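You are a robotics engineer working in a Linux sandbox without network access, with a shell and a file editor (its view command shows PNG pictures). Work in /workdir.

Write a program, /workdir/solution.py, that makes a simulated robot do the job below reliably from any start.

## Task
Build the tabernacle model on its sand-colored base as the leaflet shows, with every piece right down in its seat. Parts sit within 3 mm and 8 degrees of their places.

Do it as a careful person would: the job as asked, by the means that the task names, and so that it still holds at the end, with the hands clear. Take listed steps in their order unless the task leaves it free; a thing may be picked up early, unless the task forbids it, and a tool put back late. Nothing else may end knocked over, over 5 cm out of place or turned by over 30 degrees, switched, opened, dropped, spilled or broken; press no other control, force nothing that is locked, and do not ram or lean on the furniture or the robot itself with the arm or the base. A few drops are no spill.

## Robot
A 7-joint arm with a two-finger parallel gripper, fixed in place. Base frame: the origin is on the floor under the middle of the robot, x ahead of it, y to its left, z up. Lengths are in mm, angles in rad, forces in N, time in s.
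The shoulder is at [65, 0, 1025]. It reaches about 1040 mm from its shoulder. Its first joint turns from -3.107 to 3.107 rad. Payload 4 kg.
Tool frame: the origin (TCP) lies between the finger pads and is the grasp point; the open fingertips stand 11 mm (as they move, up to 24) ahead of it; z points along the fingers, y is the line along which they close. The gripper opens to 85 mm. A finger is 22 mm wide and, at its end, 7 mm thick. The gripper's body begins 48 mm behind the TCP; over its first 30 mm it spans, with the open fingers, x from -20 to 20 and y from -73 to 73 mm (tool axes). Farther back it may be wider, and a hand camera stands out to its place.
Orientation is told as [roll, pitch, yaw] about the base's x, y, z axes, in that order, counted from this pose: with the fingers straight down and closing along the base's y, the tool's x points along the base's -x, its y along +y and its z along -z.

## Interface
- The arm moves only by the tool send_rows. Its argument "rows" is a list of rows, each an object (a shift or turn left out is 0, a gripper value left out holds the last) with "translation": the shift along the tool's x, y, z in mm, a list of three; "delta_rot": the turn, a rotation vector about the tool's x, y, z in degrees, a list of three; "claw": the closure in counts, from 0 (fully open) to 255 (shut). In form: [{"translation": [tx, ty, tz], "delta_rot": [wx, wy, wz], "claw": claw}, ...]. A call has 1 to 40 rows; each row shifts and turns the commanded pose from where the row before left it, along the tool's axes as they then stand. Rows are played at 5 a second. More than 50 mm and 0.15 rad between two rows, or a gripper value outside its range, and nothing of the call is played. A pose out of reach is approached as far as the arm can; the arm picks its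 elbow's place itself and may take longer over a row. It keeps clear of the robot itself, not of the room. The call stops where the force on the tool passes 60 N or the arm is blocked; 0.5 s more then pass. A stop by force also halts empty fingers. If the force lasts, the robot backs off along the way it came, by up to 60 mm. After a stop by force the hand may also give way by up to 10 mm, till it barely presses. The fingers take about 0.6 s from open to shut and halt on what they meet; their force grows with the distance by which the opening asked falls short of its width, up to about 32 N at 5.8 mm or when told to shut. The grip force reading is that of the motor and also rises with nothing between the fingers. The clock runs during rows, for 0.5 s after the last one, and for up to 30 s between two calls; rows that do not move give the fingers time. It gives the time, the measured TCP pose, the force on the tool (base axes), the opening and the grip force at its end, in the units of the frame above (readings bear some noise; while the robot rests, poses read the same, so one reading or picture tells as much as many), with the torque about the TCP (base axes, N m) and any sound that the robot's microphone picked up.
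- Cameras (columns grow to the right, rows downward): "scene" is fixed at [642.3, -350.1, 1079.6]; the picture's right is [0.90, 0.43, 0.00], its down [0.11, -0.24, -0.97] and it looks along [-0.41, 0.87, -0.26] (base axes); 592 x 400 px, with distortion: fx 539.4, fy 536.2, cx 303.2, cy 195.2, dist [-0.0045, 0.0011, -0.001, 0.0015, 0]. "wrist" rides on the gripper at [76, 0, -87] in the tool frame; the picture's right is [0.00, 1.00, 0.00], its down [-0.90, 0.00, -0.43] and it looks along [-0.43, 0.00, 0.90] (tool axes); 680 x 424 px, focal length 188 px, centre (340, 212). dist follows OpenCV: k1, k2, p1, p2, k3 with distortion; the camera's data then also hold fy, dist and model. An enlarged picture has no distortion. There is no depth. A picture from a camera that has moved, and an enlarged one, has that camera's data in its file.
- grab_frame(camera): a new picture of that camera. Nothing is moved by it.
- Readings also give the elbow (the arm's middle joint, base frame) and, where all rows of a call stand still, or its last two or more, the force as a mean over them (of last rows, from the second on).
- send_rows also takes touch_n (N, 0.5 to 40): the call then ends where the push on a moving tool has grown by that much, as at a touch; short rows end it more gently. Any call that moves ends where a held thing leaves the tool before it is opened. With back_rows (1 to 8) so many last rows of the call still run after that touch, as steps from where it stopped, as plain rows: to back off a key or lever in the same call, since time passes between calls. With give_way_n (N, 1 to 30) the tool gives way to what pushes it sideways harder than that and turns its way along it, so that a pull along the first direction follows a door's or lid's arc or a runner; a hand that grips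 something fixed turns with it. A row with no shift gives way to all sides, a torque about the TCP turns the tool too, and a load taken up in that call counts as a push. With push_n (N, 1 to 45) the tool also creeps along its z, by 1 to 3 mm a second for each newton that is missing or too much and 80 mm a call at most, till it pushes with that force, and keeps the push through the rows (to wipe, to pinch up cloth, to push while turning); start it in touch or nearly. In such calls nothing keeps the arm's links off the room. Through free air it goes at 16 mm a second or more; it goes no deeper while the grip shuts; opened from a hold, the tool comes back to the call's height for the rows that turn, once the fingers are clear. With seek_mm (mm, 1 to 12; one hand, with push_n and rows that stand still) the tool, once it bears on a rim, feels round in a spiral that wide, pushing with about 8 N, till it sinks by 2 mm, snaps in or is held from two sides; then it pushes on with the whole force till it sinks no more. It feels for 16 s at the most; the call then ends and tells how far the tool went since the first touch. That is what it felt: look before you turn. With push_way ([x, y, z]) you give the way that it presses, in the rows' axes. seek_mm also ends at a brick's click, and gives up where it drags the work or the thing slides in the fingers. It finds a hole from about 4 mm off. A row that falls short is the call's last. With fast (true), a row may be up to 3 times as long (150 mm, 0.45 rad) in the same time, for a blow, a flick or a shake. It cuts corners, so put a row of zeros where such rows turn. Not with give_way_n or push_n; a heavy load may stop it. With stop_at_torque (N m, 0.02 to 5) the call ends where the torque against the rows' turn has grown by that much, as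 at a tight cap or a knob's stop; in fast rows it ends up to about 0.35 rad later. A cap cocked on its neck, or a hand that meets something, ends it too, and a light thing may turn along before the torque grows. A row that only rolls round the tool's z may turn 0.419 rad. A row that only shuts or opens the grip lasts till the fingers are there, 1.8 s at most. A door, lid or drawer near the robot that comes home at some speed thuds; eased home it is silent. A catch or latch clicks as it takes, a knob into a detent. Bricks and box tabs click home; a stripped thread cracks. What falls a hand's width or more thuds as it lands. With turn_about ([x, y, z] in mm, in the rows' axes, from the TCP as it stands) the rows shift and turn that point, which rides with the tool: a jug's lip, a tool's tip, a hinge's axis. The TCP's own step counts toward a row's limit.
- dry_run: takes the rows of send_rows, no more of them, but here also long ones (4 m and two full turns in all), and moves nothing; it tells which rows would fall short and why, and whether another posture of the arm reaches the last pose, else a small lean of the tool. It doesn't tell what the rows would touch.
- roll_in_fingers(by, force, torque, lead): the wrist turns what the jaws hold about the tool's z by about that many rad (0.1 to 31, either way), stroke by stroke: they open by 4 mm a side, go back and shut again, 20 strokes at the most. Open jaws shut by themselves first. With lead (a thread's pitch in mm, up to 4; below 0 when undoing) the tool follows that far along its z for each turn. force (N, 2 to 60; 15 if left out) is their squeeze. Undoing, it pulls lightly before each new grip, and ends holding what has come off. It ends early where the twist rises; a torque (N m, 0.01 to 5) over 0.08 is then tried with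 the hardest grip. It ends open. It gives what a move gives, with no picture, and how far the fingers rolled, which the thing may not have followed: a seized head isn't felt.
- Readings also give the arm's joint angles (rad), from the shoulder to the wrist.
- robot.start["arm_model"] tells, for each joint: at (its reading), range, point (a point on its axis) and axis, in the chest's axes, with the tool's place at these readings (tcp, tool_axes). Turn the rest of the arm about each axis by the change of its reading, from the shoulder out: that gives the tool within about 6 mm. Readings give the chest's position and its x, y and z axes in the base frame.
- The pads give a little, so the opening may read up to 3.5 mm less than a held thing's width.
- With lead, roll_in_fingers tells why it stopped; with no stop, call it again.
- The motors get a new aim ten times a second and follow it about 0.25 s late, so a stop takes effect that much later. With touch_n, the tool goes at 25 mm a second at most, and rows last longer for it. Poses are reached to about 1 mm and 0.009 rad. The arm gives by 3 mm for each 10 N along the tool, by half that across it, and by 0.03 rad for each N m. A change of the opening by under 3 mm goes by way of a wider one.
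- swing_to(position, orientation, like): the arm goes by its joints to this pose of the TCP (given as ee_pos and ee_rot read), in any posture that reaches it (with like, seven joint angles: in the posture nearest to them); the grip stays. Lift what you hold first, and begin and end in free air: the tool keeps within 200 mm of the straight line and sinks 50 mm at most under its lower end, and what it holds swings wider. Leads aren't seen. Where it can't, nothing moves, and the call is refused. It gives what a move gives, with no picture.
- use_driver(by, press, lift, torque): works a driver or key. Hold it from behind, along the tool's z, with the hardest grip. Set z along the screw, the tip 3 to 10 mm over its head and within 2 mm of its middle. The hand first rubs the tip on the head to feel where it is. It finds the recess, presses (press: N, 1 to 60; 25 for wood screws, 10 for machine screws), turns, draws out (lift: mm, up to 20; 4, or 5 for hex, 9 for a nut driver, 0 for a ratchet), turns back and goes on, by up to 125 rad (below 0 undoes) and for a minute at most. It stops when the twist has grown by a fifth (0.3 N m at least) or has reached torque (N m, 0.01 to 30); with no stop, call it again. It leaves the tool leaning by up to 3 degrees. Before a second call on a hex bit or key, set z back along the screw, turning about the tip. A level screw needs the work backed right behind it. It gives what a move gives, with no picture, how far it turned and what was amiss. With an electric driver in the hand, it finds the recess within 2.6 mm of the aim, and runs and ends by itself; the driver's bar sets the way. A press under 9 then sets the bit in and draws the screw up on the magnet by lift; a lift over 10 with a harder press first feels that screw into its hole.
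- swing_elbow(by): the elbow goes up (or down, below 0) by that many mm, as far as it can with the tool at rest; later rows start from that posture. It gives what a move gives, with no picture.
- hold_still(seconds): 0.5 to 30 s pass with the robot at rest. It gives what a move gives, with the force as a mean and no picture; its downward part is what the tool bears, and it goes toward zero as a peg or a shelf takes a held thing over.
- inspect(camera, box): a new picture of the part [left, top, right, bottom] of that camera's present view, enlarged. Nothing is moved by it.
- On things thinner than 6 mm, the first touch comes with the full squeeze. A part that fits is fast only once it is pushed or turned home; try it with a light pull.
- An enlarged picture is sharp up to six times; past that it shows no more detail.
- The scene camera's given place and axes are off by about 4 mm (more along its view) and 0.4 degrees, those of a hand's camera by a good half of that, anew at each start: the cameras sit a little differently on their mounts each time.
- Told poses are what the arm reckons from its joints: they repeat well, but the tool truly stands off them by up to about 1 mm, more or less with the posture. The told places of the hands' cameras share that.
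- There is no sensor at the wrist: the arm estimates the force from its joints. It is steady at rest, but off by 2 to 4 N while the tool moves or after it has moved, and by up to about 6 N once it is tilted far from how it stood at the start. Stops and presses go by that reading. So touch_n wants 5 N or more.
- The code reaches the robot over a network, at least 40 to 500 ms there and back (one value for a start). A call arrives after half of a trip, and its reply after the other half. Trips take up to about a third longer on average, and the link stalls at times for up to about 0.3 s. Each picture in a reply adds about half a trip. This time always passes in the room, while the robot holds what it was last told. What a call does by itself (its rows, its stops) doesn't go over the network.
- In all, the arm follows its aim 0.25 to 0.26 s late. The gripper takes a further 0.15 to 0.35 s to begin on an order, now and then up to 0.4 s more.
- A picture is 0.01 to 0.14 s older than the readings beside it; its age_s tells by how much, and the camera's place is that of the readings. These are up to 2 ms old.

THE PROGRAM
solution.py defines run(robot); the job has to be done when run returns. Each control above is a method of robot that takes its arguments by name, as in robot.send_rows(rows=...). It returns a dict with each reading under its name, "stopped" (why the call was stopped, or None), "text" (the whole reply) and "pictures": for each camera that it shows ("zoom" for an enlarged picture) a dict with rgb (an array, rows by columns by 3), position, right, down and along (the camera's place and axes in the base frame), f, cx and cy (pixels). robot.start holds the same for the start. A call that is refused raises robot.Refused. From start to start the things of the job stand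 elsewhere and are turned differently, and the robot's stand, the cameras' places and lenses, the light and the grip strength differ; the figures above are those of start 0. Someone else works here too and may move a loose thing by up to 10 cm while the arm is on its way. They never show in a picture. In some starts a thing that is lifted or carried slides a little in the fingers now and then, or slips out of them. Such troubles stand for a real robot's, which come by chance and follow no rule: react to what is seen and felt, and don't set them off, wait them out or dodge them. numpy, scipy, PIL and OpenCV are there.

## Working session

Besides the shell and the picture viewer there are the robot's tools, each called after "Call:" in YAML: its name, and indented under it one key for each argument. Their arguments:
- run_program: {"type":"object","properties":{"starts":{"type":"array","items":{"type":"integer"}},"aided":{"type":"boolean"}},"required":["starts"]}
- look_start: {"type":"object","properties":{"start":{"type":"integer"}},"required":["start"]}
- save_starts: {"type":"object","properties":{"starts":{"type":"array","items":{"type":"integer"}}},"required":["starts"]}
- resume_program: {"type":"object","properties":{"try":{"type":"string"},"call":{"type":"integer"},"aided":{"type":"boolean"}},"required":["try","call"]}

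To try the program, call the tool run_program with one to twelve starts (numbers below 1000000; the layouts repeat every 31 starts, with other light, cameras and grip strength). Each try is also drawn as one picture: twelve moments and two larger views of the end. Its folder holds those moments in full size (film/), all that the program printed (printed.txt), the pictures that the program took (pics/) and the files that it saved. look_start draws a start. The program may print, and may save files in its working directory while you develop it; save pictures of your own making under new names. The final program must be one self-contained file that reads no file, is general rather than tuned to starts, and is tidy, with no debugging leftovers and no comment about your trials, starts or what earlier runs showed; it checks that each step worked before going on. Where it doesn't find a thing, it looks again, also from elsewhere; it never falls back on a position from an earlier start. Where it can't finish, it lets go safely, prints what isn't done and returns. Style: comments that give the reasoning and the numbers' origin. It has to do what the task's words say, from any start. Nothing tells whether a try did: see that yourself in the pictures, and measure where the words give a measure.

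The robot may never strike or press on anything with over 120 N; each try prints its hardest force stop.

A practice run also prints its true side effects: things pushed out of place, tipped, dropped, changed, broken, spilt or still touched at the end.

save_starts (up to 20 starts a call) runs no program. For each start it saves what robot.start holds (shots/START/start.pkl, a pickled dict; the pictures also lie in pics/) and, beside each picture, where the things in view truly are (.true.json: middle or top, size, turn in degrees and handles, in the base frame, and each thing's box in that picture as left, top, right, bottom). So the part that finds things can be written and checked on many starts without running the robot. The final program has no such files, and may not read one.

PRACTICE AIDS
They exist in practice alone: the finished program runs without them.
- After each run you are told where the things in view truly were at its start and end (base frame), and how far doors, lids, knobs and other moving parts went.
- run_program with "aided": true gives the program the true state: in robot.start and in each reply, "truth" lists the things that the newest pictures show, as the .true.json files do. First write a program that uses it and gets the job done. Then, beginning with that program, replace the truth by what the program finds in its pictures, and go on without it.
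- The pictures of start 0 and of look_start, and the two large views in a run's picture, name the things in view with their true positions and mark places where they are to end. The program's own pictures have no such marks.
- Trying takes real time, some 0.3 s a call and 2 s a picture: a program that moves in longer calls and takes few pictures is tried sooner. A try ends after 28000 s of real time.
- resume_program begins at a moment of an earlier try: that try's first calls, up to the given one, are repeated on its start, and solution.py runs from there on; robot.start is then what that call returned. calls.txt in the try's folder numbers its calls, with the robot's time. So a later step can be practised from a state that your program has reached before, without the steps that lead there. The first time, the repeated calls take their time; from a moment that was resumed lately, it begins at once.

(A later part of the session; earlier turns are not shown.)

View /tmp/m.png

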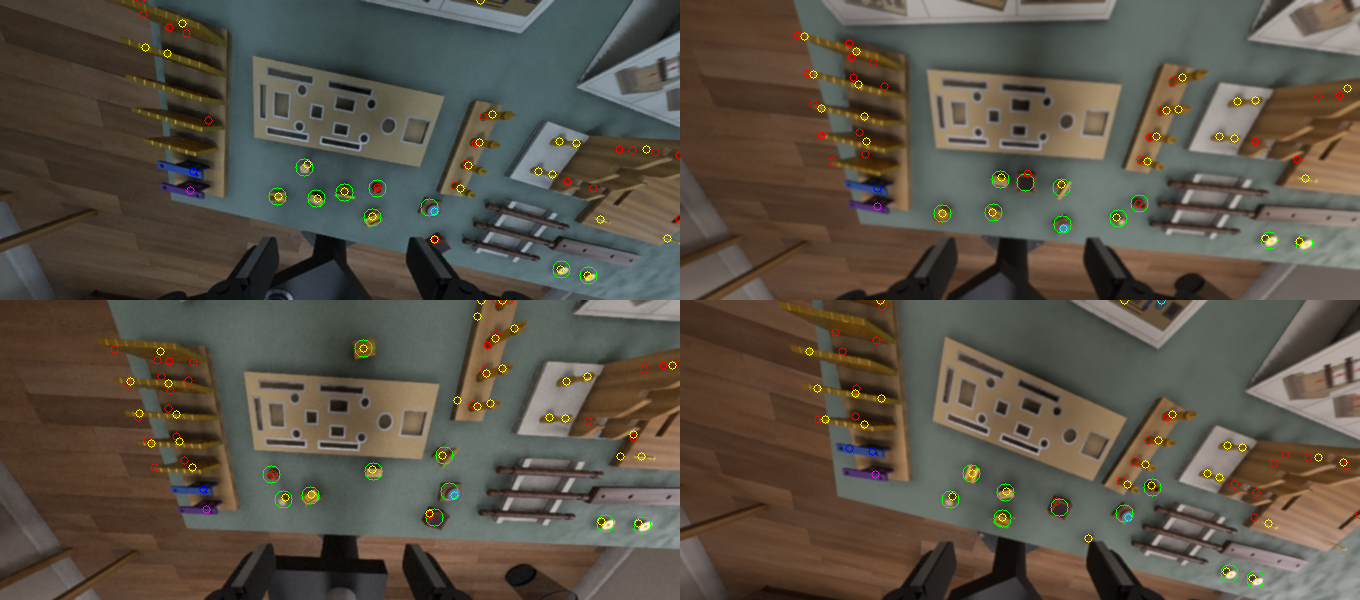

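```bash
cd /workdir; ls; wc -l src/* dev/*; cat dev/build.sh; cat src/f_job.py
```

```text
__pycache__
dev
pics
runs
shots
solution.py
src
start0
   200 src/a_geometry.py
   160 src/b_kit.py
   455 src/c_vision.py
   166 src/d_arm.py
   129 src/e_plan.py
   480 src/f_job.py
    67 dev/basefit.py
     4 dev/build.sh
     2 dev/cal.pkl
    14 dev/endstate.py
    23 dev/geo.py
    13 dev/ins.py
     3 dev/lg.sh
    57 dev/lib0.py
    48 dev/load.py
    13 dev/mont.py
    19 dev/ov.py
     8 dev/sub.py
    11 dev/t_base.py
    17 dev/t_cal.py
    15 dev/t_hand.py
    18 dev/t_held.py
    23 dev/t_plan.py
    20 dev/t_rec.py
    19 dev/t_wall.py
    84 dev/tail.py
  2068 total
#!/bin/bash
cd /workdir; cat src/[a-y]_*.py > solution.py
[ "$1" = final ] || cat dev/tail.py >> solution.py
python3 -m py_compile solution.py && wc -l solution.py

# -------------------------------------------------------------------------------------------------------- the job

TABLE_GUESS = 740.0     # a table's height, to start the search; the true one is measured on the base
CARRY = 112             # of a carried piece's underside over the table: 24 over the pillars, the tallest pieces
LOOK_FROM = 55          # over the grip pose; from here the fingers don't hide the piece
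HOVER = 5               # of a piece over its seat's mouth, for the last look
FOUND = 0.5             # least rating of a match
ATTEMPTS = 6            # for each piece
RACK_PITCH = 42         # of the slots for veil, screen and walls
WALL_RACK = Shape(None, [box(120, 304, (0, 16), spacing=3)])
PILLAR_RACK = Shape(None, [box(180, 46, (0, 16), spacing=3)])
BASIN_BLOCK = Shape(None, [lathe([(52, 0), (52, 12)])])
HOLDERS = {WALL_RACK: [VEIL, SCREEN, SHORT_WALL, LONG_WALL], PILLAR_RACK: [PILLAR], BASIN_BLOCK: [BASIN]}
# What to look for in a wide picture, in this order: the cue, its height over the table, and what it may be.
CUES = [('purple', 55, [VEIL]), ('blue', 55, [SCREEN]), ('water', 26, [BASIN]), ('island', 15, FURNITURE),
        ('copper', 22, [BRONZE, FOOT, BASIN]),
        ('gold', 22, [CHEST, COVER, LAMPSTAND, TABLE, INCENSE, PILLAR, SHORT_WALL, LONG_WALL])]


@dataclass(eq=False)
class Piece:
    kind: Kind
    pose: np.ndarray
    shape: Shape = None     # what shows of it

    def __post_init__(self):
        self.shape = self.shape or self.kind.laid_out


def corners(shape, T, margin=0.0):
    return apply(T, list(itertools.product(*zip(shape.low - margin, shape.high + margin))))


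def misfit(T, goal):
    """How a piece at T is off its goal: sideways and upwards in mm, and its tilt in degrees."""
    off = inverse(goal) @ T
    return norm(apply(off, FOOT_POINT)[:2]), off[2, 3], np.degrees(np.arccos(np.clip(off[2, 2], -1, 1)))


class Builder:
    def __init__(self, robot):
        self.arm = Arm(robot)
        self.seats = leaflet_order()
        self.base = None
        self.loose = []             # the pieces found and not yet seated
        self.seated = {}            # seat -> its piece's measured pose in the base's frame
        self.holders = {}           # shape of a rack -> its pose
        self.clutter = None
        self.held = None            # the piece in the fingers, with the pose in which it was taken
        self.grip = None            # how it sits in them

    # What is known

    @property
    def table_z(self):
        return self.base[2, 3] - BASE_HEIGHT

    def riders(self, but=None):
        return [(seat.kind.seated, T) for seat, T in self.seated.items() if seat is not but]

    def built(self, but=None):
        return [(shape, self.base @ T) for shape, T in self.riders(but)]

    def lying_about(self, but=None):
        return [(p.shape, p.pose) for p in self.loose if p is not but]

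    def in_hand(self):
        return [(self.held.kind.shape, self.arm.tool @ self.grip.piece)] if self.held else []

    def pieces(self, but=None):
        return self.built(but) + self.lying_about(but)

    def surroundings(self, but=None):
        return Surroundings([(BASE, self.base), *self.holders.items(), *self.pieces(but)], self.table_z, self.clutter)

    def missing(self, kind):
        """How many pieces of this kind are still to be seated and aren't located."""
        return sum(s.kind is kind and s not in self.seated for s in self.seats) - \
            sum(p.kind is kind for p in self.loose)

    def goal(self, seat, base=None):
        """Where a piece is to end; one that rests on others follows them, as they have some play in their seats."""
        play = np.mean([self.seated[s][:3, 3] - s.place for s in seat.on], axis=0) * (1, 1, 0) if seat.on else 0 * X
        return (self.base if base is None else base) @ shifted(seat.pose, play.clip(-0.6, 0.6))

    # Getting about

    def hold(self, piece, grip):
        self.held, self.grip = piece, grip
        self.arm.pivot = grip.pivot if piece else Z * fingertips(self.arm.width)

    def raised(self, T):
        """The tool pose, raised so that the fingers and what they hold pass over everything on the table."""
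        low = apply(T, [[11, 0, 24], [-11, 0, 24]])
        if self.held:
            low = corners(self.held.kind.shape, T @ self.grip.piece)
        return shifted(T, Z * max(0, self.table_z + CARRY - low[:, 2].min()))

    def travel(self, target, **options):
        stops = [self.raised(self.arm.tool), self.raised(target)]
        if stops[1][2, 3] > target[2, 3] + 0.1:
            stops.append(target)
        self.arm.move(*stops, **options)

    def go_to_view(self, target):
        """Goes to a pose high over the table. Empty fingers open wide, out of the picture."""
        arm, opening = self.arm, None if self.held else 85
        if self.base is not None and self.raised(arm.tool)[2, 3] > arm.tool[2, 3] + 3:
            arm.move(self.raised(arm.tool), settle=1)
        if not arm.reach(target, opening=opening):
            arm.swing(target)
            arm.move(target, opening=opening)

    # Finding the base, and the camera's place on the hand

    def base_guesses(self):
        """Places to look for the base: where the fixed camera suggests it, then all round in front of the robot."""
        view = View.of(self.arm.robot.start['pictures']['scene'], Lens())
        learn_cast(view, view.lens)
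        for _, T in spot_base(view, TABLE_GUESS)[:1]:
            if 300 < norm(T[:2, 3] - SHOULDER[:2]) < 900:
                yield T[:3, 3]
        for angle in rad([45, 0, 85, -45, -85]):
            yield np.array([SHOULDER[0] + 550 * np.cos(angle), 550 * np.sin(angle), TABLE_GUESS + BASE_HEIGHT])

    def sight_base(self, guess):
        """Looks for the base from above a place; gives the view and the base's pose in it, or None."""
        for _ in range(2):
            self.go_to_view(viewpoint(guess, 380))
            wide = self.arm.look()
            learn_cast(wide, self.arm.lens)
            spots = spot_base(wide, guess[2] - BASE_HEIGHT)
            if not spots or spots[0][0] < 0.7:
                return None
            T = spots[0][1]
            view = self.arm.look(corners(BASE, T, 15), 4)
            fit = max((fit_base(view, T @ pose(turn=Z * turn), 14, (10, 10, 20, 1, 1, 4), self.riders(), self.in_hand())
                       for turn in (0, np.pi)), key=lambda fit: fit.support)
            if fit.support > (0.45 if self.seated else 0.6) and fit.count > 150:    # the pieces shade its rims
                return view, fit.pose
            guess = np.r_[T[:2, 3], guess[2]]
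        return None

    def find_base(self):
        first = next(filter(None, map(self.sight_base, self.base_guesses())), None)
        if first is None:
            raise Trouble("the base isn't in sight")
        sightings, self.base = [first], first[1]
        # Opposite yaws tell the camera's offset across the tool, different tilts its offset along it.
        for around, tilt in ((90, 22), (90, -12), (270, -12), (270, 22)):
            self.go_to_view(viewpoint(self.base[:3, 3], 270, around, tilt))
            view = self.arm.look(corners(BASE, self.base), 3)
            fit = fit_base(view, self.base, 16, (10, 10, 10, 1.5, 1.5, 3))
            if fit.support > 0.6:
                sightings.append((view, fit.pose))
        self.base, disagreement = calibrate(sightings, self.arm.lens)
        if len(sightings) < 4 or disagreement > 2:
            raise Trouble("the views of the base don't agree")

    def note_base(self, T):
        self.base = pose((*T[:2, 3], self.base[2, 3]), Z * heading(T))

    def see_base(self, view, others):
        """The base's pose in a close view. A piece seen with it then shares the errors of the arm's reckoning.

        The base lies loose, and a piece on its way in may push it by some mm.
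        """
        hiding = self.riders(), self.lying_about() + others
        fit = fit_base(view, self.base, 0, (1.5, 1.5, 0.7, 0.15, 0.15, 0.5), *hiding)
        if fit.support < 0.7:
            pushed = fit_base(view, self.base, 9, (2, 2, 0.7, 0.15, 0.15, 1), *hiding)
            fit = pushed if pushed.support > fit.support + 0.04 else fit
        if fit.support < 0.35 or fit.count < 40:
            raise Trouble("the base isn't where it was")
        self.note_base(fit.pose)
        return fit.pose

    def relocate_base(self):
        sighting = self.sight_base(self.base[:3, 3])
        if sighting is None:
            raise Trouble("the base isn't in sight")
        self.note_base(sighting[1])

    # Finding the pieces

    def identify(self, view, spot, kinds):
        """The piece that best explains a spot, or None."""
        rated = []
        for kind in kinds:
            floor = self.table_z + kind.rest
            place = (*view.at_height(view.pixels(spot), floor + kind.laid_out.middle[2])[:2], floor)
            reach = 14 + 0.45 * kind.laid_out.radius
            rated.append((*match(view, kind.laid_out, upright_poses(kind, place), reach, self.pieces()), kind))
        score, T, kind = max(rated, key=lambda r: r[0])
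        return Piece(kind, T) if score > FOUND else None

    def add(self, piece):
        """Notes a piece. Veil and screen give the line of their rack, in which the walls follow at the same pitch."""
        self.loose.append(piece)
        curtains = [p.pose for kind in (VEIL, SCREEN) for p in self.loose if p.kind is kind]
        pillars = np.array([p.pose[:3, 3] for p in self.loose if p.kind is PILLAR])
        if piece.kind in (VEIL, SCREEN) and len(curtains) == 2 and self.missing(LONG_WALL) == 4:
            pitch = curtains[1][:3, 3] - curtains[0][:3, 3]
            if abs(norm(pitch) - RACK_PITCH) < 4:
                way = unit(sum(T[:3, 1] * np.sign(T[:3, 1] @ pitch) for T in curtains) + unit(pitch))
                slots = [pose(curtains[1][:3, 3] + way * RACK_PITCH * i, Z * np.arctan2(-way[0], way[1]))
                         for i in range(1, 6)]
                self.loose += [Piece(LONG_WALL if i else SHORT_WALL, T) for i, T in enumerate(slots)]
                self.holders[WALL_RACK] = shifted(slots[1], -Z * LONG_WALL.rest)
        elif piece.kind is PILLAR and len(pillars) == 4:
            way = np.linalg.svd(pillars - pillars.mean(axis=0))[2][0]
            self.holders[PILLAR_RACK] = pose(pillars.mean(axis=0) - Z * PILLAR.rest, Z * np.arctan2(way[1], way[0]))
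        elif piece.kind is BASIN:
            self.holders[BASIN_BLOCK] = pose(piece.pose[:3, 3] - Z * BASIN.rest)

    def forget(self, piece):
        """Drops a piece that isn't where it was; if it stood in a rack, the whole rack may have been moved."""
        kinds = next((kinds for kinds in HOLDERS.values() if piece.kind in kinds), [piece.kind])
        self.loose = [p for p in self.loose if p.kind not in kinds]
        return kinds

    def survey(self, centre, around, wanted):
        """Looks over the table round a place for the pieces that aren't located, until those wanted are."""
        self.go_to_view(viewpoint(centre, 400, around))
        wide, close = self.arm.look(), None
        for cue, height, kinds in CUES:
            spots = find_spots(wide, cue, self.table_z + height, self.pieces())
            for spot in sorted(spots, key=lambda spot: norm(spot - centre))[:20]:
                sought = [kind for kind in kinds if self.missing(kind) > 0]
                u, v = np.round(wide.pixels(spot)).astype(int)
                if set(sought) & set(wanted) and norm(spot - centre) < 480 and \
                        not grown(wide.draw(self.pieces()), 2)[v, u]:
                    region = spot + np.array(list(both(55, 55, 25)))
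                    if close is None or not close.shows(close.pixels(region)).all():
                        close = self.arm.look(region, 4)
                    piece = self.identify(close, spot, sought)
                    if piece:
                        self.add(piece)
        if self.clutter is None:
            self.clutter = map_clutter(wide, self.surroundings().things, centre, self.table_z)

    def locate(self, wanted, near=None):
        """Surveys from one side after another until the wanted kinds are all located."""
        places = [(0, -50, 180), (220, -30, 150), (-220, -30, 210), (0, 70, 270), (0, -130, 90)]
        stands = [(apply(self.base, (x, y, 0)), around) for x, y, around in places]
        for centre, around in stands if near is None else [(near, 180), *stands]:
            if any(self.missing(kind) > 0 for kind in wanted):
                self.survey(np.array([*centre[:2], self.table_z]), around, wanted)

    def measure(self, piece):
        """Measures a piece afresh from close by; tells whether it is still there."""
        view = self.arm.look(corners(piece.shape, piece.pose, 16), 5)
        seeds = [piece.pose @ pose(turn=Z * rad(yaw)) for yaw in ((0, -5, 5, -12, 12) if piece.kind.turns else (0,))]
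        score, T = match(view, piece.shape, seeds, 15, self.pieces(but=piece))
        if score > FOUND + 0.08:
            piece.pose = T if piece.kind.turns else pose(T[:3, 3], piece.pose[:3, :3])
        return score > FOUND + 0.08

    # Moving one piece

    def choose(self, seat):
        """A piece for the seat, the nearest first, and the plan to bring it there."""
        if not any(p.kind is seat.kind for p in self.loose):
            self.locate([seat.kind])
        goal = self.goal(seat)

        def order(piece):       # one that stands in the seat's way comes before all others
            return norm((piece.pose - goal)[:2, 3]) > 30, norm(piece.pose[:2, 3] - SHOULDER[:2])

        pieces = sorted((p for p in self.loose if p.kind is seat.kind), key=order)
        for piece in pieces:
            plan = plan_transfer(seat.kind, piece.pose, goal, self.surroundings(but=piece))
            if plan:
                return piece, plan
        raise Trouble('no grip suits both ends' if pieces else "it isn't in sight")

    def take(self, piece, plan):
        arm, grip = self.arm, plan.grip
        piece.pose = plan.start
        opening = opening_for(grip, piece.pose, PLAY_TO_TAKE)
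        arm.pivot = Z * fingertips(grip.width)

        def stance():
            return within_reach(grip.tool_for(piece.pose), grip.pivot)

        self.travel(shifted(stance(), Z * LOOK_FROM), opening=opening)
        if not self.measure(piece):
            self.locate(self.forget(piece), near=piece.pose[:3, 3])
            raise Trouble("it wasn't where it had been")
        if self.surroundings(but=piece).room(hand_at(stance(), opening)) < 0:
            raise Trouble('there is no room for the hand where it stands now')
        arm.move(shifted(stance(), Z * (LOOK_FROM - 8)), settle=1)
        arm.move(stance(), step=5, touch_n=TOUCH)
        if norm((arm.tool - stance())[:3, 3]) > 1:
            arm.move(stance())
        arm.set_opening(0)
        if abs(arm.width - grip.width) > 2.6:
            raise Trouble(f'the fingers closed to {arm.width} mm instead of {grip.width}')
        self.loose.remove(piece)
        # The pads square the piece up and centre it between them; along them it stays where it stood.
        along_pads = (apply(inverse(arm.tool) @ piece.pose, grip.centre) - apply(grip.piece, grip.centre)) * (1, 0, 1)
        self.hold(piece, replace(grip, piece=shifted(grip.piece, along_pads)))
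        arm.move(shifted(arm.tool, Z * 16), step=6, settle=1, touch_n=20)       # gently, out of its rack

    def see_held(self, seat):
        """Looks at the piece in the fingers and the base together. Gives the piece's pose and its goal's, as seen."""
        kind, expected = self.held.kind, self.arm.tool @ self.grip.piece
        if self.arm.width < 2:
            raise Trouble('it slipped out of the fingers')
        sunk = expected[2, 3] < self.goal(seat)[2, 3] + kind.plunge - 1
        view = self.arm.look(corners(kind.shape, expected, 22), 3)
        fit = fit_held(view, kind.seated if sunk else kind.shape, self.grip.piece, self.built())
        if fit.support < 0.35:
            raise Trouble("it can't be made out in the fingers")
        self.hold(self.held, replace(self.grip, piece=fit.pose))
        piece = view.tool @ fit.pose
        return piece, self.goal(seat, self.see_base(view, [(kind.shape, piece)]))

    def correction(self, piece, goal, rise):
        """The tool pose that brings the piece, seen at `piece`, upright to this height over its goal."""
        if self.held.kind.turns:
            goal = min(likenesses(self.held.kind, goal), key=lambda T: norm(turn_between(piece, T)))
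        else:
            goal = pose(goal[:3, 3], Z * heading(piece))
        return shifted(goal, Z * rise) @ inverse(piece) @ self.arm.tool

    def side_step(self, seat):
        """A small shift that keeps a piece further from its neighbours on the way down."""
        def room(shift):
            T = shifted(self.goal(seat), shift + Z * (seat.kind.plunge + HOVER))
            return min(5.0, gap([(seat.kind.shape, T)], self.built())) - 0.15 * norm(shift)
        return max((self.base[:3, :3] @ (x, y, 0) for x in (0, -3, 3) for y in (0, -3, 3)), key=room)

    def approach(self, seat):
        """Brings the held piece to just over its seat."""
        arm, kind = self.arm, seat.kind
        _, goal = best_stance(kind, self.grip, self.goal(seat), PLAY_TO_LEAVE, self.surroundings())
        if goal is None:
            self.put_back()
            raise Trouble('the grip left no room at the seat')
        self.travel(self.raised(self.grip.tool_for(goal)))
        over = shifted(self.correction(*self.see_held(seat), kind.plunge + HOVER), self.side_step(seat))
        arm.move(shifted(over, Z * (arm.tool[2, 3] - over[2, 3])), settle=1)
        arm.move(over, step=5, touch_n=TOUCH)

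    def insert(self, seat):
        """Aims the piece by sight and lowers it. If it catches on the chamfer, the hand feels for the way in."""
        arm, kind = self.arm, seat.kind
        for _ in range(3):
            piece, goal = self.see_held(seat)
            over, home = (self.correction(piece, goal, rise) for rise in (kind.plunge + 3, -2))
            arm.move(over, step=3, settle=2)
            arm.reach(home, step=2, touch_n=TOUCH)
            aside, up, _ = misfit(*self.see_held(seat))
            if aside < 4 and 2 <= up < kind.plunge + 2:
                arm.feel_down()
                aside, up, _ = misfit(*self.see_held(seat))
            if aside < 2.5 and up < 2:
                return
            arm.move(shifted(arm.tool, Z * max(2, kind.plunge + HOVER - up)), step=4)
        raise Trouble("it won't go down into its seat")

    def let_go(self):
        arm = self.arm
        arm.set_opening(arm.width + 2 * PLAY_TO_LEAVE + 2 * abs(arm.pivot[2] * arm.tool[2, 1]))
        self.hold(None, None)
        arm.move(shifted(arm.tool, Z * 25), shifted(arm.tool, Z * LOOK_FROM), step=12)

    def put_back(self):
        """Sets the held piece down where it was taken."""
        arm, piece = self.arm, self.held
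        home = self.grip.tool_for(piece.pose)
        self.travel(shifted(home, Z * 25))
        arm.reach(shifted(home, -Z * 2), step=2, touch_n=TOUCH)
        if piece.kind.rest and arm.tool[2, 3] > within_reach(home, arm.pivot)[2, 3] + 3:
            arm.feel_down()
        self.loose.append(piece)
        self.let_go()

    def see_seated(self, seat, view):
        """Measures the piece in a seat. Gives its Fit, in the base's frame, and whether it is right down in the seat."""
        shape = seat.kind.seated
        base = self.see_base(view, [(shape, self.goal(seat))])
        fit = fit_seated(view, shape, self.goal(seat, base), self.pieces(but=seat))
        aside, up, tilt = misfit(fit.pose, self.goal(seat, base))
        # The task allows 3 mm; a tilt of 3.5 degrees takes a wall's or pillar's middle 2.3 mm aside.
        right = fit.support > 0.35 and aside < 2.2 and up < 3 and tilt < (3.5 if shape.high[2] > 60 else 6)
        return replace(fit, pose=inverse(base) @ fit.pose), right

    def check(self, seat):
        """Looks at a seat from where the hand is, and notes what is in it."""
        fit, right = self.see_seated(seat, self.arm.look(corners(seat.kind.seated, self.goal(seat), 30), 3.5))
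        if right:
            self.seated[seat] = fit.pose
        elif fit.support > 0.5:
            self.loose.append(Piece(seat.kind, self.base @ fit.pose, seat.kind.seated))
        return right

    def recover(self, seat, attempt):
        """Gets the hand clear after a trouble, and takes stock."""
        arm, dropped = self.arm, self.held if self.held and self.arm.width < 2 else None
        if dropped:
            self.hold(None, None)
        if not self.held:
            arm.set_opening(min(85, arm.width + 2 * PLAY_TO_LEAVE))
        arm.reach(self.raised(arm.tool), step=10)
        if self.held and attempt % 2:
            self.put_back()
        if dropped and norm(arm.tool[:2, 3] - dropped.pose[:2, 3]) < 60:
            self.loose.append(dropped)      # it may have fallen straight back; the next look will tell
            return
        self.relocate_base()
        if not self.held and self.missing(seat.kind) > 0:
            self.go_to_view(viewpoint(self.goal(seat)[:3, 3], 250, tilt=20))
            self.check(seat)

    def fill(self, seat):
        for attempt in range(ATTEMPTS):
            try:
                if attempt:
                    self.recover(seat, attempt - 1)
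                if seat not in self.seated:
                    if not self.held:
                        self.take(*self.choose(seat))
                    self.approach(seat)
                    self.insert(seat)
                    self.let_go()
                    if not self.check(seat):
                        raise Trouble("it doesn't sit right after the release")
                return
            except Trouble as trouble:
                print(f'{seat.kind.name}: {trouble}')
        raise Trouble(f'the {seat.kind.name} could not be seated')

    # The whole

    def review(self):
        """Looks over the finished model from up to four sides. Gives the seats whose pieces look wrong from them all."""
        doubtful = {seat: None for seat in self.seats}
        for around, tilt in ((180, 0), (90, 10), (270, 10), (180, 25)):
            if doubtful:
                self.go_to_view(viewpoint(apply(self.base, (-20, 0, 30)), 260, around, tilt))
                view = self.arm.look(corners(BASE, shifted(self.base, Z * 40)), 3)
                for seat in list(doubtful):
                    fit, right = self.see_seated(seat, view)
                    if right:
                        del doubtful[seat]
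                    elif doubtful[seat] is None or fit.support > doubtful[seat].support:
                        doubtful[seat] = fit
        return doubtful

    def build(self):
        for attempt in range(3):
            try:
                self.find_base()
                self.locate([seat.kind for seat in self.seats])
                break
            except Trouble:
                if attempt == 2:
                    raise
        for seat in self.seats:
            self.fill(seat)
        for seat, fit in self.review().items():
            print('doubtful', seat.kind.name, fit.support)

    def withdraw(self):
        if self.held and self.arm.width > 2:
            self.put_back()
        if self.base is not None:
            self.arm.reach(self.raised(self.arm.tool), step=10)


def run(robot):
    builder = Builder(robot)
    try:
        builder.build()
    except Trouble as trouble:
        print(f'Stopped: {trouble}. Not done:', ', '.join(s.kind.name for s in builder.seats if s not in builder.seated))
    builder.withdraw()
```

```bash
cd /workdir; cat src/a_geometry.py src/b_kit.py
```

```text
"""Builds the tabernacle model: finds the base and the pieces with the hand camera and seats them in the leaflet's order.

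Lengths are in mm. A pose is a 4 x 4 matrix. Every piece is described by convex solids; the same description serves
to recognise it, to measure its pose (on the table, in the fingers, in its seat) and to keep the hand clear of it.
"""
import functools
import itertools
from dataclasses import dataclass, field, replace

import cv2
import numpy as np
from scipy.optimize import least_squares
from scipy.spatial import ConvexHull
from scipy.spatial.transform import Rotation

X, Y, Z = np.eye(3)
rad = np.radians
norm = np.linalg.norm


# ---------------------------------------------------------------------------------------------------------- poses

def pose(place=(0, 0, 0), turn=(0, 0, 0)):
    """The pose at this place, turned by a rotation vector or a rotation matrix."""
    T = np.eye(4)
    turn = np.asarray(turn, float)
    T[:3, :3] = turn if turn.ndim == 2 else cv2.Rodrigues(turn)[0]
    T[:3, 3] = place
    return T


DOWN = pose(turn=np.diag([-1.0, 1, -1]))     # the tool at an orientation of [0, 0, 0]


def inverse(T):
    return pose(-T[:3, :3].T @ T[:3, 3], T[:3, :3].T)


def apply(T, points):
    return np.asarray(points, float) @ T[:3, :3].T + T[:3, 3]


def shifted(T, by):
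    return pose(by) @ T


def turned_about(point, turn):
    return pose(point, turn) @ pose(-np.asarray(point, float))


def turn_between(A, B):
    """The rotation vector from pose A to pose B, in A's axes."""
    return Rotation.from_matrix(A[:3, :3].T @ B[:3, :3]).as_rotvec()


def heading(T):
    return np.arctan2(T[1, 0], T[0, 0])


def wrapped(angle):
    return (angle + np.pi) % (2 * np.pi) - np.pi


def unit(v):
    return v / np.maximum(norm(v, axis=-1, keepdims=True), 1e-9)


# --------------------------------------------------------------------------------------------------------- shapes

ROOM_ENOUGH = 12.0      # gaps wider than this are all the same


class Solid:
    """The convex hull of some points, with its faces and with sample points along its edges."""

    def __init__(self, points, plain=True, spacing=1.5):
        self.plain = plain      # of the piece's main colour
        hull = ConvexHull(points)
        self.corners = hull.points[hull.vertices]
        self.planes = np.unique(hull.equations.round(5) + 0.0, axis=0)
        edges = []
        for i, (face, neighbours) in enumerate(zip(hull.simplices, hull.neighbors)):
            for k, j in enumerate(neighbours):
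                n1, n2 = hull.equations[i, :3], hull.equations[j, :3]
                if j > i and n1 @ n2 < 0.9999:
                    a, b = hull.points[np.delete(face, k)]
                    count = max(1, round(norm(b - a) / spacing))
                    edges += [(a + (b - a) * (s + 0.5) / count, unit(b - a), n1, n2) for s in range(count)]
        self.edges = np.array(edges)

    def depth(self, points):
        """How far points lie outside the solid; below zero inside."""
        return (points @ self.planes[:, :3].T + self.planes[:, 3]).max(axis=1)

    def hides(self, points, eye):
        """Which lines of sight from the points to the eye pass through the solid."""
        out = points @ self.planes[:, :3].T + self.planes[:, 3] + 0.02
        rate = (self.planes[:, :3] @ eye + self.planes[:, 3] + 0.02) - out
        with np.errstate(divide='ignore', invalid='ignore'):
            cut = -out / rate
        enters = np.where(rate < 0, cut, 0).max(axis=1)
        leaves = np.where(rate >= 0, cut, 1).min(axis=1)
        return np.maximum(enters, 0) < np.minimum(leaves, 1)


def span(s):
    return (-s / 2, s / 2) if np.isscalar(s) else s


def box(x, y, z, plain=True, spacing=1.5):
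    """Each extent is a (from, to) pair, or a size centred on zero."""
    return Solid(list(itertools.product(span(x), span(y), span(z))), plain, spacing)


def lathe(profile, at=(0, 0), plain=True):
    """A solid of revolution about the vertical through `at`, from (diameter, height) pairs."""
    sides = 24 if max(profile)[0] > 8 else 12
    angles = np.arange(sides) * 2 * np.pi / sides
    grow = 1 / np.cos(np.pi / sides) ** 0.7      # so that the polygon's mean radius is the circle's
    return Solid([(at[0] + grow * d / 2 * np.cos(a), at[1] + grow * d / 2 * np.sin(a), z)
                  for d, z in profile for a in angles], plain)


def outline(shape, at, z, spacing=2.0):
    """Edge samples of a flat rectangle (two sizes) or circle (a diameter), running anticlockwise."""
    if np.isscalar(shape):
        angles = np.linspace(0, 2 * np.pi, max(10, round(np.pi * shape / spacing)), endpoint=False)
        points = [(shape / 2 * np.array([np.cos(a), np.sin(a), 0]), (-np.sin(a), np.cos(a), 0)) for a in angles]
    else:
        corners = np.array([(1, 1, 0), (-1, 1, 0), (-1, -1, 0), (1, -1, 0)]) * (*shape, 0) / 2
        points = []
        for a, b in zip(corners, np.roll(corners, -1, axis=0)):
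            count = max(2, round(norm(b - a) / spacing))
            points += [(a + (b - a) * (s + 1) / (count + 1), unit(b - a)) for s in range(count)]
    return np.array([(p + (*at, z), t, Z, Z) for p, t in points])


class Shape:
    """Solids, with marks on them (painted fields, mouths of holes) and creases, which show by their shade alone.

    pitch is given where the looks repeat along the length.
    """

    def __init__(self, colour, solids, marks=(), only_marks=False, creases=(), pitch=0.0):
        self.colour, self.solids, self.pitch = colour, solids, pitch
        edges = [*creases, *marks]
        for solid in [] if only_marks else solids:
            free = np.ones(len(solid.edges), bool)
            for other in solids:
                if other is not solid:
                    free &= other.depth(solid.edges[:, 0]) > 0.05
            edges.append(solid.edges[free])
        self.points, self.tangents, self.n1, self.n2 = np.concatenate(edges).transpose(1, 0, 2)
        self.dark = np.arange(len(self.points)) < sum(map(len, creases))
        bend = (self.n1 * self.n2).sum(axis=1)
        # The facets of round things show only on their outline.
        self.sharp = (bend > 0.9999) | ((bend < 0.6) & (not only_marks))
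        self.corners = np.concatenate([s.corners for s in solids])
        self.low, self.high = self.corners.min(axis=0), self.corners.max(axis=0)
        self.middle = (self.low + self.high) / 2
        self.radius = norm(self.corners - self.middle, axis=1).max()

    def above(self, z):
        """What shows of the shape when it stands in a hole this deep."""
        solids = [Solid(np.maximum(s.corners, (-np.inf, -np.inf, z)), s.plain) if s.corners[:, 2].min() < z else s
                  for s in self.solids if s.corners[:, 2].max() > z + 0.1]
        part = Shape(self.colour, solids, pitch=self.pitch)
        for name in ('points', 'tangents', 'n1', 'n2', 'sharp', 'dark'):
            setattr(part, name, getattr(self, name)[self.points[:, 2] > z - 0.01])
        return part

    def hides(self, points, eye):
        hidden = np.zeros(len(points), bool)
        ray = unit(points - eye)
        near = norm(np.cross(self.middle - eye, ray), axis=1) < self.radius
        if near.any():
            hidden[near] = np.any([s.hides(points[near], eye) for s in self.solids], axis=0)
        return hidden

    def distance(self, points):
        """From the shape to the nearest of these points, up to ROOM_ENOUGH."""
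        near = points[np.all((points > self.low - ROOM_ENOUGH) & (points < self.high + ROOM_ENOUGH), axis=1)]
        return min(ROOM_ENOUGH, *[s.depth(near).min() for s in self.solids]) if len(near) else ROOM_ENOUGH

    def edges_seen_from(self, eye):
        sight = unit(eye - self.points)
        f1, f2 = (self.n1 * sight).sum(axis=1), (self.n2 * sight).sum(axis=1)
        index = np.flatnonzero(((f1 > 0) != (f2 > 0)) | ((f1 > 0) & self.sharp))
        return index[~self.hides(self.points[index], eye)]


def gap(movers, things):
    """The least room between two sets of (shape, pose) pairs; below zero if they overlap."""
    least = ROOM_ENOUGH
    for (a, A), (b, B) in itertools.product(movers, things):
        if norm(apply(A, a.middle) - apply(B, b.middle)) < a.radius + b.radius + least:
            b_in_a = inverse(A) @ B
            least = min(least, a.distance(apply(b_in_a, b.points)), b.distance(apply(inverse(b_in_a), a.points)))
    return least


# -------------------------------------------------------------------------------------------------------- the kit
# Sizes are those of the kit's parts. A piece's origin is the middle of its underside, its x runs along its length.

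@dataclass(eq=False)
class Kind:
    name: str
    shape: Shape
    turns: int              # in how many turns about the vertical it looks the same; 0 if it is round
    plunge: float           # how far it goes down into its seat
    grips: list             # (width, turn of the closing line from the piece's y in degrees, height of the fingertips)
    rest: float = 0.0       # height of its underside over the table where it is laid out
    slides: tuple = (0,)    # how far from its middle, along its length, it may be gripped

    def __post_init__(self):
        self.seated = self.shape.above(self.plunge)
        self.laid_out = self.shape.above(min(self.plunge, 10)) if self.rest else self.shape


def both(*sizes):
    """Every choice of signs for these sizes."""
    return itertools.product(*[(s, -s) for s in sizes])


def lampstand_solids():
    solids = [box(22, 14, (0, 13)), box(3.4, 4.5, (13, 50))]
    for radius in (5.8, 11.6, 17.4):
        path = [(radius, 50)] + [(radius * np.cos(a), 45.5 - radius * np.sin(a))
                                 for a in np.linspace(0, np.pi, 5 if radius < 8 else 9)] + [(-radius, 50)]
        rings = []
        for x, z in path:
            out = unit(np.array([x, 0, min(z - 45.5, 0)]))
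            rings.append([(x, 0, z) + 2.1 * (np.cos(a) * out + np.sin(a) * Y) for a in np.arange(8) * np.pi / 4])
        solids += [Solid(a + b, spacing=3) for a, b in zip(rings, rings[1:])]
    return solids + [lathe([(4.8, 50), (5, 54)], (5.8 * i, 0)) for i in range(-3, 4)]


def wall_shape(length, planks):
    """Seen from the hand a wall is little more than its top, so its ends and the grooves there get many samples."""
    lines = [np.array([((x, y, 75), Y, Z, Z) for y in np.linspace(-1.8, 1.8, 8)])
             for x in np.linspace(-length / 2, length / 2, planks + 1)]
    return Shape('gold', [box(length, 6.7, (10, 75), spacing=4), box(length - 28, 6.7, (0.5, 10), spacing=4)],
                 [lines[0], lines[-1]] * 2, creases=lines[1:-1], pitch=length / planks)


def curtain_shape(colour):
    return Shape(colour, [box(74, 13, (52, 60)), box(42, 5, (0, 52))], [outline(7, (x, 0), 60, 1) for x in (-29, 29)])


CHEST = Kind('ark chest', Shape(
    'gold', [box(34, 22, (0.5, 31))] + [box(54, (y - 1.4, y + 1.4), (14.1, 16.9)) for y in (-12.5, 12.5)],
    [outline((28.7, 16.7), (0, 0), 31)]), 2, 10, [(22, 0, 19.5), (34, 90, 19.5)])
COVER = Kind('ark cover', Shape(
    'gold', [box(26, 14, (0.5, 7)), box(34, 22, (7, 15.5))] +
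    [Solid([(s * x, y, z) for x, z in ((7.5, 15.5), (15.6, 15.5), (15, 24), (1.5, 30), (1.5, 27)) for y in (-4, 4)])
     for s in (-1, 1)]), 2, 7, [(8, 0, 17.5), (22, 0, 9), (34, 90, 9)])
LAMPSTAND = Kind('lampstand', Shape('gold', lampstand_solids()), 2, 10, [(4.8, 0, 32)])
TABLE = Kind('bread table', Shape(
    'gold', [box(30, 16, (0.5, 10)), box((9, 15), 14, (10, 22)), box((-15, -9), 14, (10, 22)), box(30, 16, (22, 31))] +
    [lathe([(10.4, 31), (11, 34.5), (9.5, 36)], (x, 0), plain=False) for x in (-7, 7)]),
    2, 10, [(16, 0, 15), (30, 90, 15)])
INCENSE = Kind('incense altar', Shape(
    'gold', [box(16, 16, (0.5, 36)), box(10, 10, (36, 36.2), plain=False)] +
    [lathe([(3.6, 36), (1.4, 40)], at) for at in both(6, 6)]), 4, 10, [(16, 0, 16)])
BRONZE = Kind('bronze altar', Shape(
    'copper', [box(38, 38, (0.5, 32)), box(32, 32, (32, 32.2), plain=False)] +
    [lathe([(4, 32), (1.6, 36)], at) for at in both(17, 17)]), 4, 10, [(38, 0, 14)])
FOOT = Kind('laver foot', Shape(
    'copper', [lathe([(20, 0), (22, 1), (22, 14), (17, 16)]), lathe([(17, 16), (16.4, 28)])],
    [outline(11.5, (0, 0), 28, 1.5)]), 0, 10, [(16.5, 0, 17.5)])
BASIN = Kind('laver basin', Shape(
    'copper', [lathe([(9, 0.5), (9, 8)]), lathe([(18, 8), (30, 13), (30, 22)]),
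               lathe([(26, 22), (26, 22.1)], plain=False)]), 0, 8, [(30, 0, 10.5)], rest=4)
PILLAR = Kind('pillar', Shape(
    'gold', [lathe([(10, 0), (12, 1), (12, 68)]), lathe([(5, 68), (5, 77), (2, 80)])]), 0, 10, [(12, 0, 44)], rest=6)
VEIL = Kind('veil', curtain_shape('purple'), 2, 12, [(13, 0, 42)], rest=6)
SCREEN = Kind('door screen', curtain_shape('blue'), 2, 12, [(13, 0, 42)], rest=6)
SHORT_WALL = Kind('short wall', wall_shape(78, 6), 2, 10, [(6.7, 0, 60)], rest=6, slides=(0, 10, -10))
LONG_WALL = Kind('long wall', wall_shape(100, 8), 2, 10, [(6.7, 0, 60)], rest=6,
                 slides=(0, 7, -7, 15, -15, 25, -25, 35, -35))
FURNITURE = [CHEST, COVER, LAMPSTAND, TABLE, INCENSE, BRONZE, FOOT, BASIN]


@dataclass(eq=False)
class Seat:
    kind: Kind
    place: tuple            # of the seated piece's origin, in the base's frame
    turn: float = 0         # degrees
    rim: object = None      # outer size of the pale rim round a seat in the base
    on: tuple = ()          # the seats of the pieces that carry this one

    @property
    def pose(self):
        return pose(self.place, Z * rad(self.turn))


def leaflet_order():
    """The seats in the order of the leaflet's steps.

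    The base's frame has its origin in the middle of the top, x towards the bronze altar. Its seats are 10 deep.
    """
    chest = Seat(CHEST, (-116, 0, -10), 90, (29.8, 41.6))
    pillars = [Seat(PILLAR, (x, y, -10), 0, 19.7) for x in (-82, 41) for y in (29, -29)]
    foot = Seat(FOOT, (81, 0, -10), 0, 29.7)
    return [chest, Seat(COVER, (-116, 0, 14), 90, on=(chest,)),
            Seat(LAMPSTAND, (-5, -21, -10), 0, (29.8, 21.8)), Seat(TABLE, (-5, 21, -10), 0, (37.8, 23.8)),
            Seat(INCENSE, (-53, 0, -10), 0, (23.8, 23.8)),
            *pillars,
            Seat(VEIL, (-82, 0, 6), 90, on=tuple(pillars[:2])), Seat(SCREEN, (41, 0, 6), 90, on=tuple(pillars[2:])),
            Seat(BRONZE, (134, 0, -10), 0, (45.8, 45.8)), foot, Seat(BASIN, (81, 0, 10), on=(foot,)),
            Seat(SHORT_WALL, (-148.5, 0, -10), 90, (14.6, 57.6)),
            *[Seat(LONG_WALL, (x, y, -10), 0, (79.8, 14.6)) for y in (46, -46) for x in (-103, -1)]]


BASE_HEIGHT = 18


def base_shape():
    """The marks run so that the sand colour is always on their left: round the top, and backwards round each rim.

    Where a side of the base is in view, the top's edge is no change of colour but a crease.
    """
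    top = outline((330, 125), (0, 0), 0, 4)
    top[:, 3] = np.cross(top[:, 1], Z)
    rims = [outline(s.rim, s.place[:2], 0, 2.5) * [[1], [-1], [1], [1]] for s in leaflet_order() if s.rim]
    return Shape('sand', [box(330, 125, (-BASE_HEIGHT, 0))], [top] + rims, True, creases=[top[:, [0, 1, 3, 3]]])


BASE = base_shape()


# ------------------------------------------------------------------------------------------------------- the hand
# In the tool's frame. The outline follows the gripper's stated sizes and its linkage as the cameras show it.

CAMERA_ON_TOOL = pose((75.8, 0, -86.4), np.column_stack([Y, unit(np.array([-.9028, 0, -.43])),
                                                         unit(np.array([-.43, 0, .9028]))]))
WRIST = Shape(None, [lathe([(76, -140), (76, -98), (60, -78)]), box((-55, -30), 44, (-135, -84), spacing=4),
                     box((60, 97), 30, (-135, -83), spacing=4), box((-45, 80), 92, (-160, -135), spacing=4)])


def fingertips(width):
    """How far the fingertips stand ahead of the TCP: they swing on 57 mm links, from 11 when open to 24 when shut."""
    return np.sqrt(57.15 ** 2 - (width / 2 - 4.9) ** 2) - 32


@functools.lru_cache(None)
def fingers(width):
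    inner, tip = width / 2, fingertips(width)
    knuckle = 64 + width / 8
    solids = [box(40, 76, (-98, -53), spacing=4)]
    for s in (-1, 1):
        pad = [(x, tip - back) for x, back in ((6, 0), (9.5, 1.5), (11, 5), (11, 37.5)) for x in (x, -x)]
        back = ((6.5, 6.5), (11, 6.5), (13, 11), (13, 26), (17, 38), (6.5, 38))
        link = ((inner + 1, tip - 44, 19), (inner + 3, tip - 37.5, 14), (inner + 18, tip - 34, 14),
                (inner + 31, tip - 43, 14), (knuckle, -66, 14), (knuckle, -95, 14), (8, -95, 19.5), (8, -58, 19.5))
        solids += [Solid([(x, s * y, z) for x, z in pad for y in (inner, inner + 6.6)], spacing=2),
                   Solid([(x, s * (inner + y), tip - b) for y, b in back for x in (-7.5, 7.5)], spacing=2),
                   Solid([(x, s * y, z) for y, z, half in link for x in (-half, half)], spacing=3)]
    return Shape(None, solids)
```

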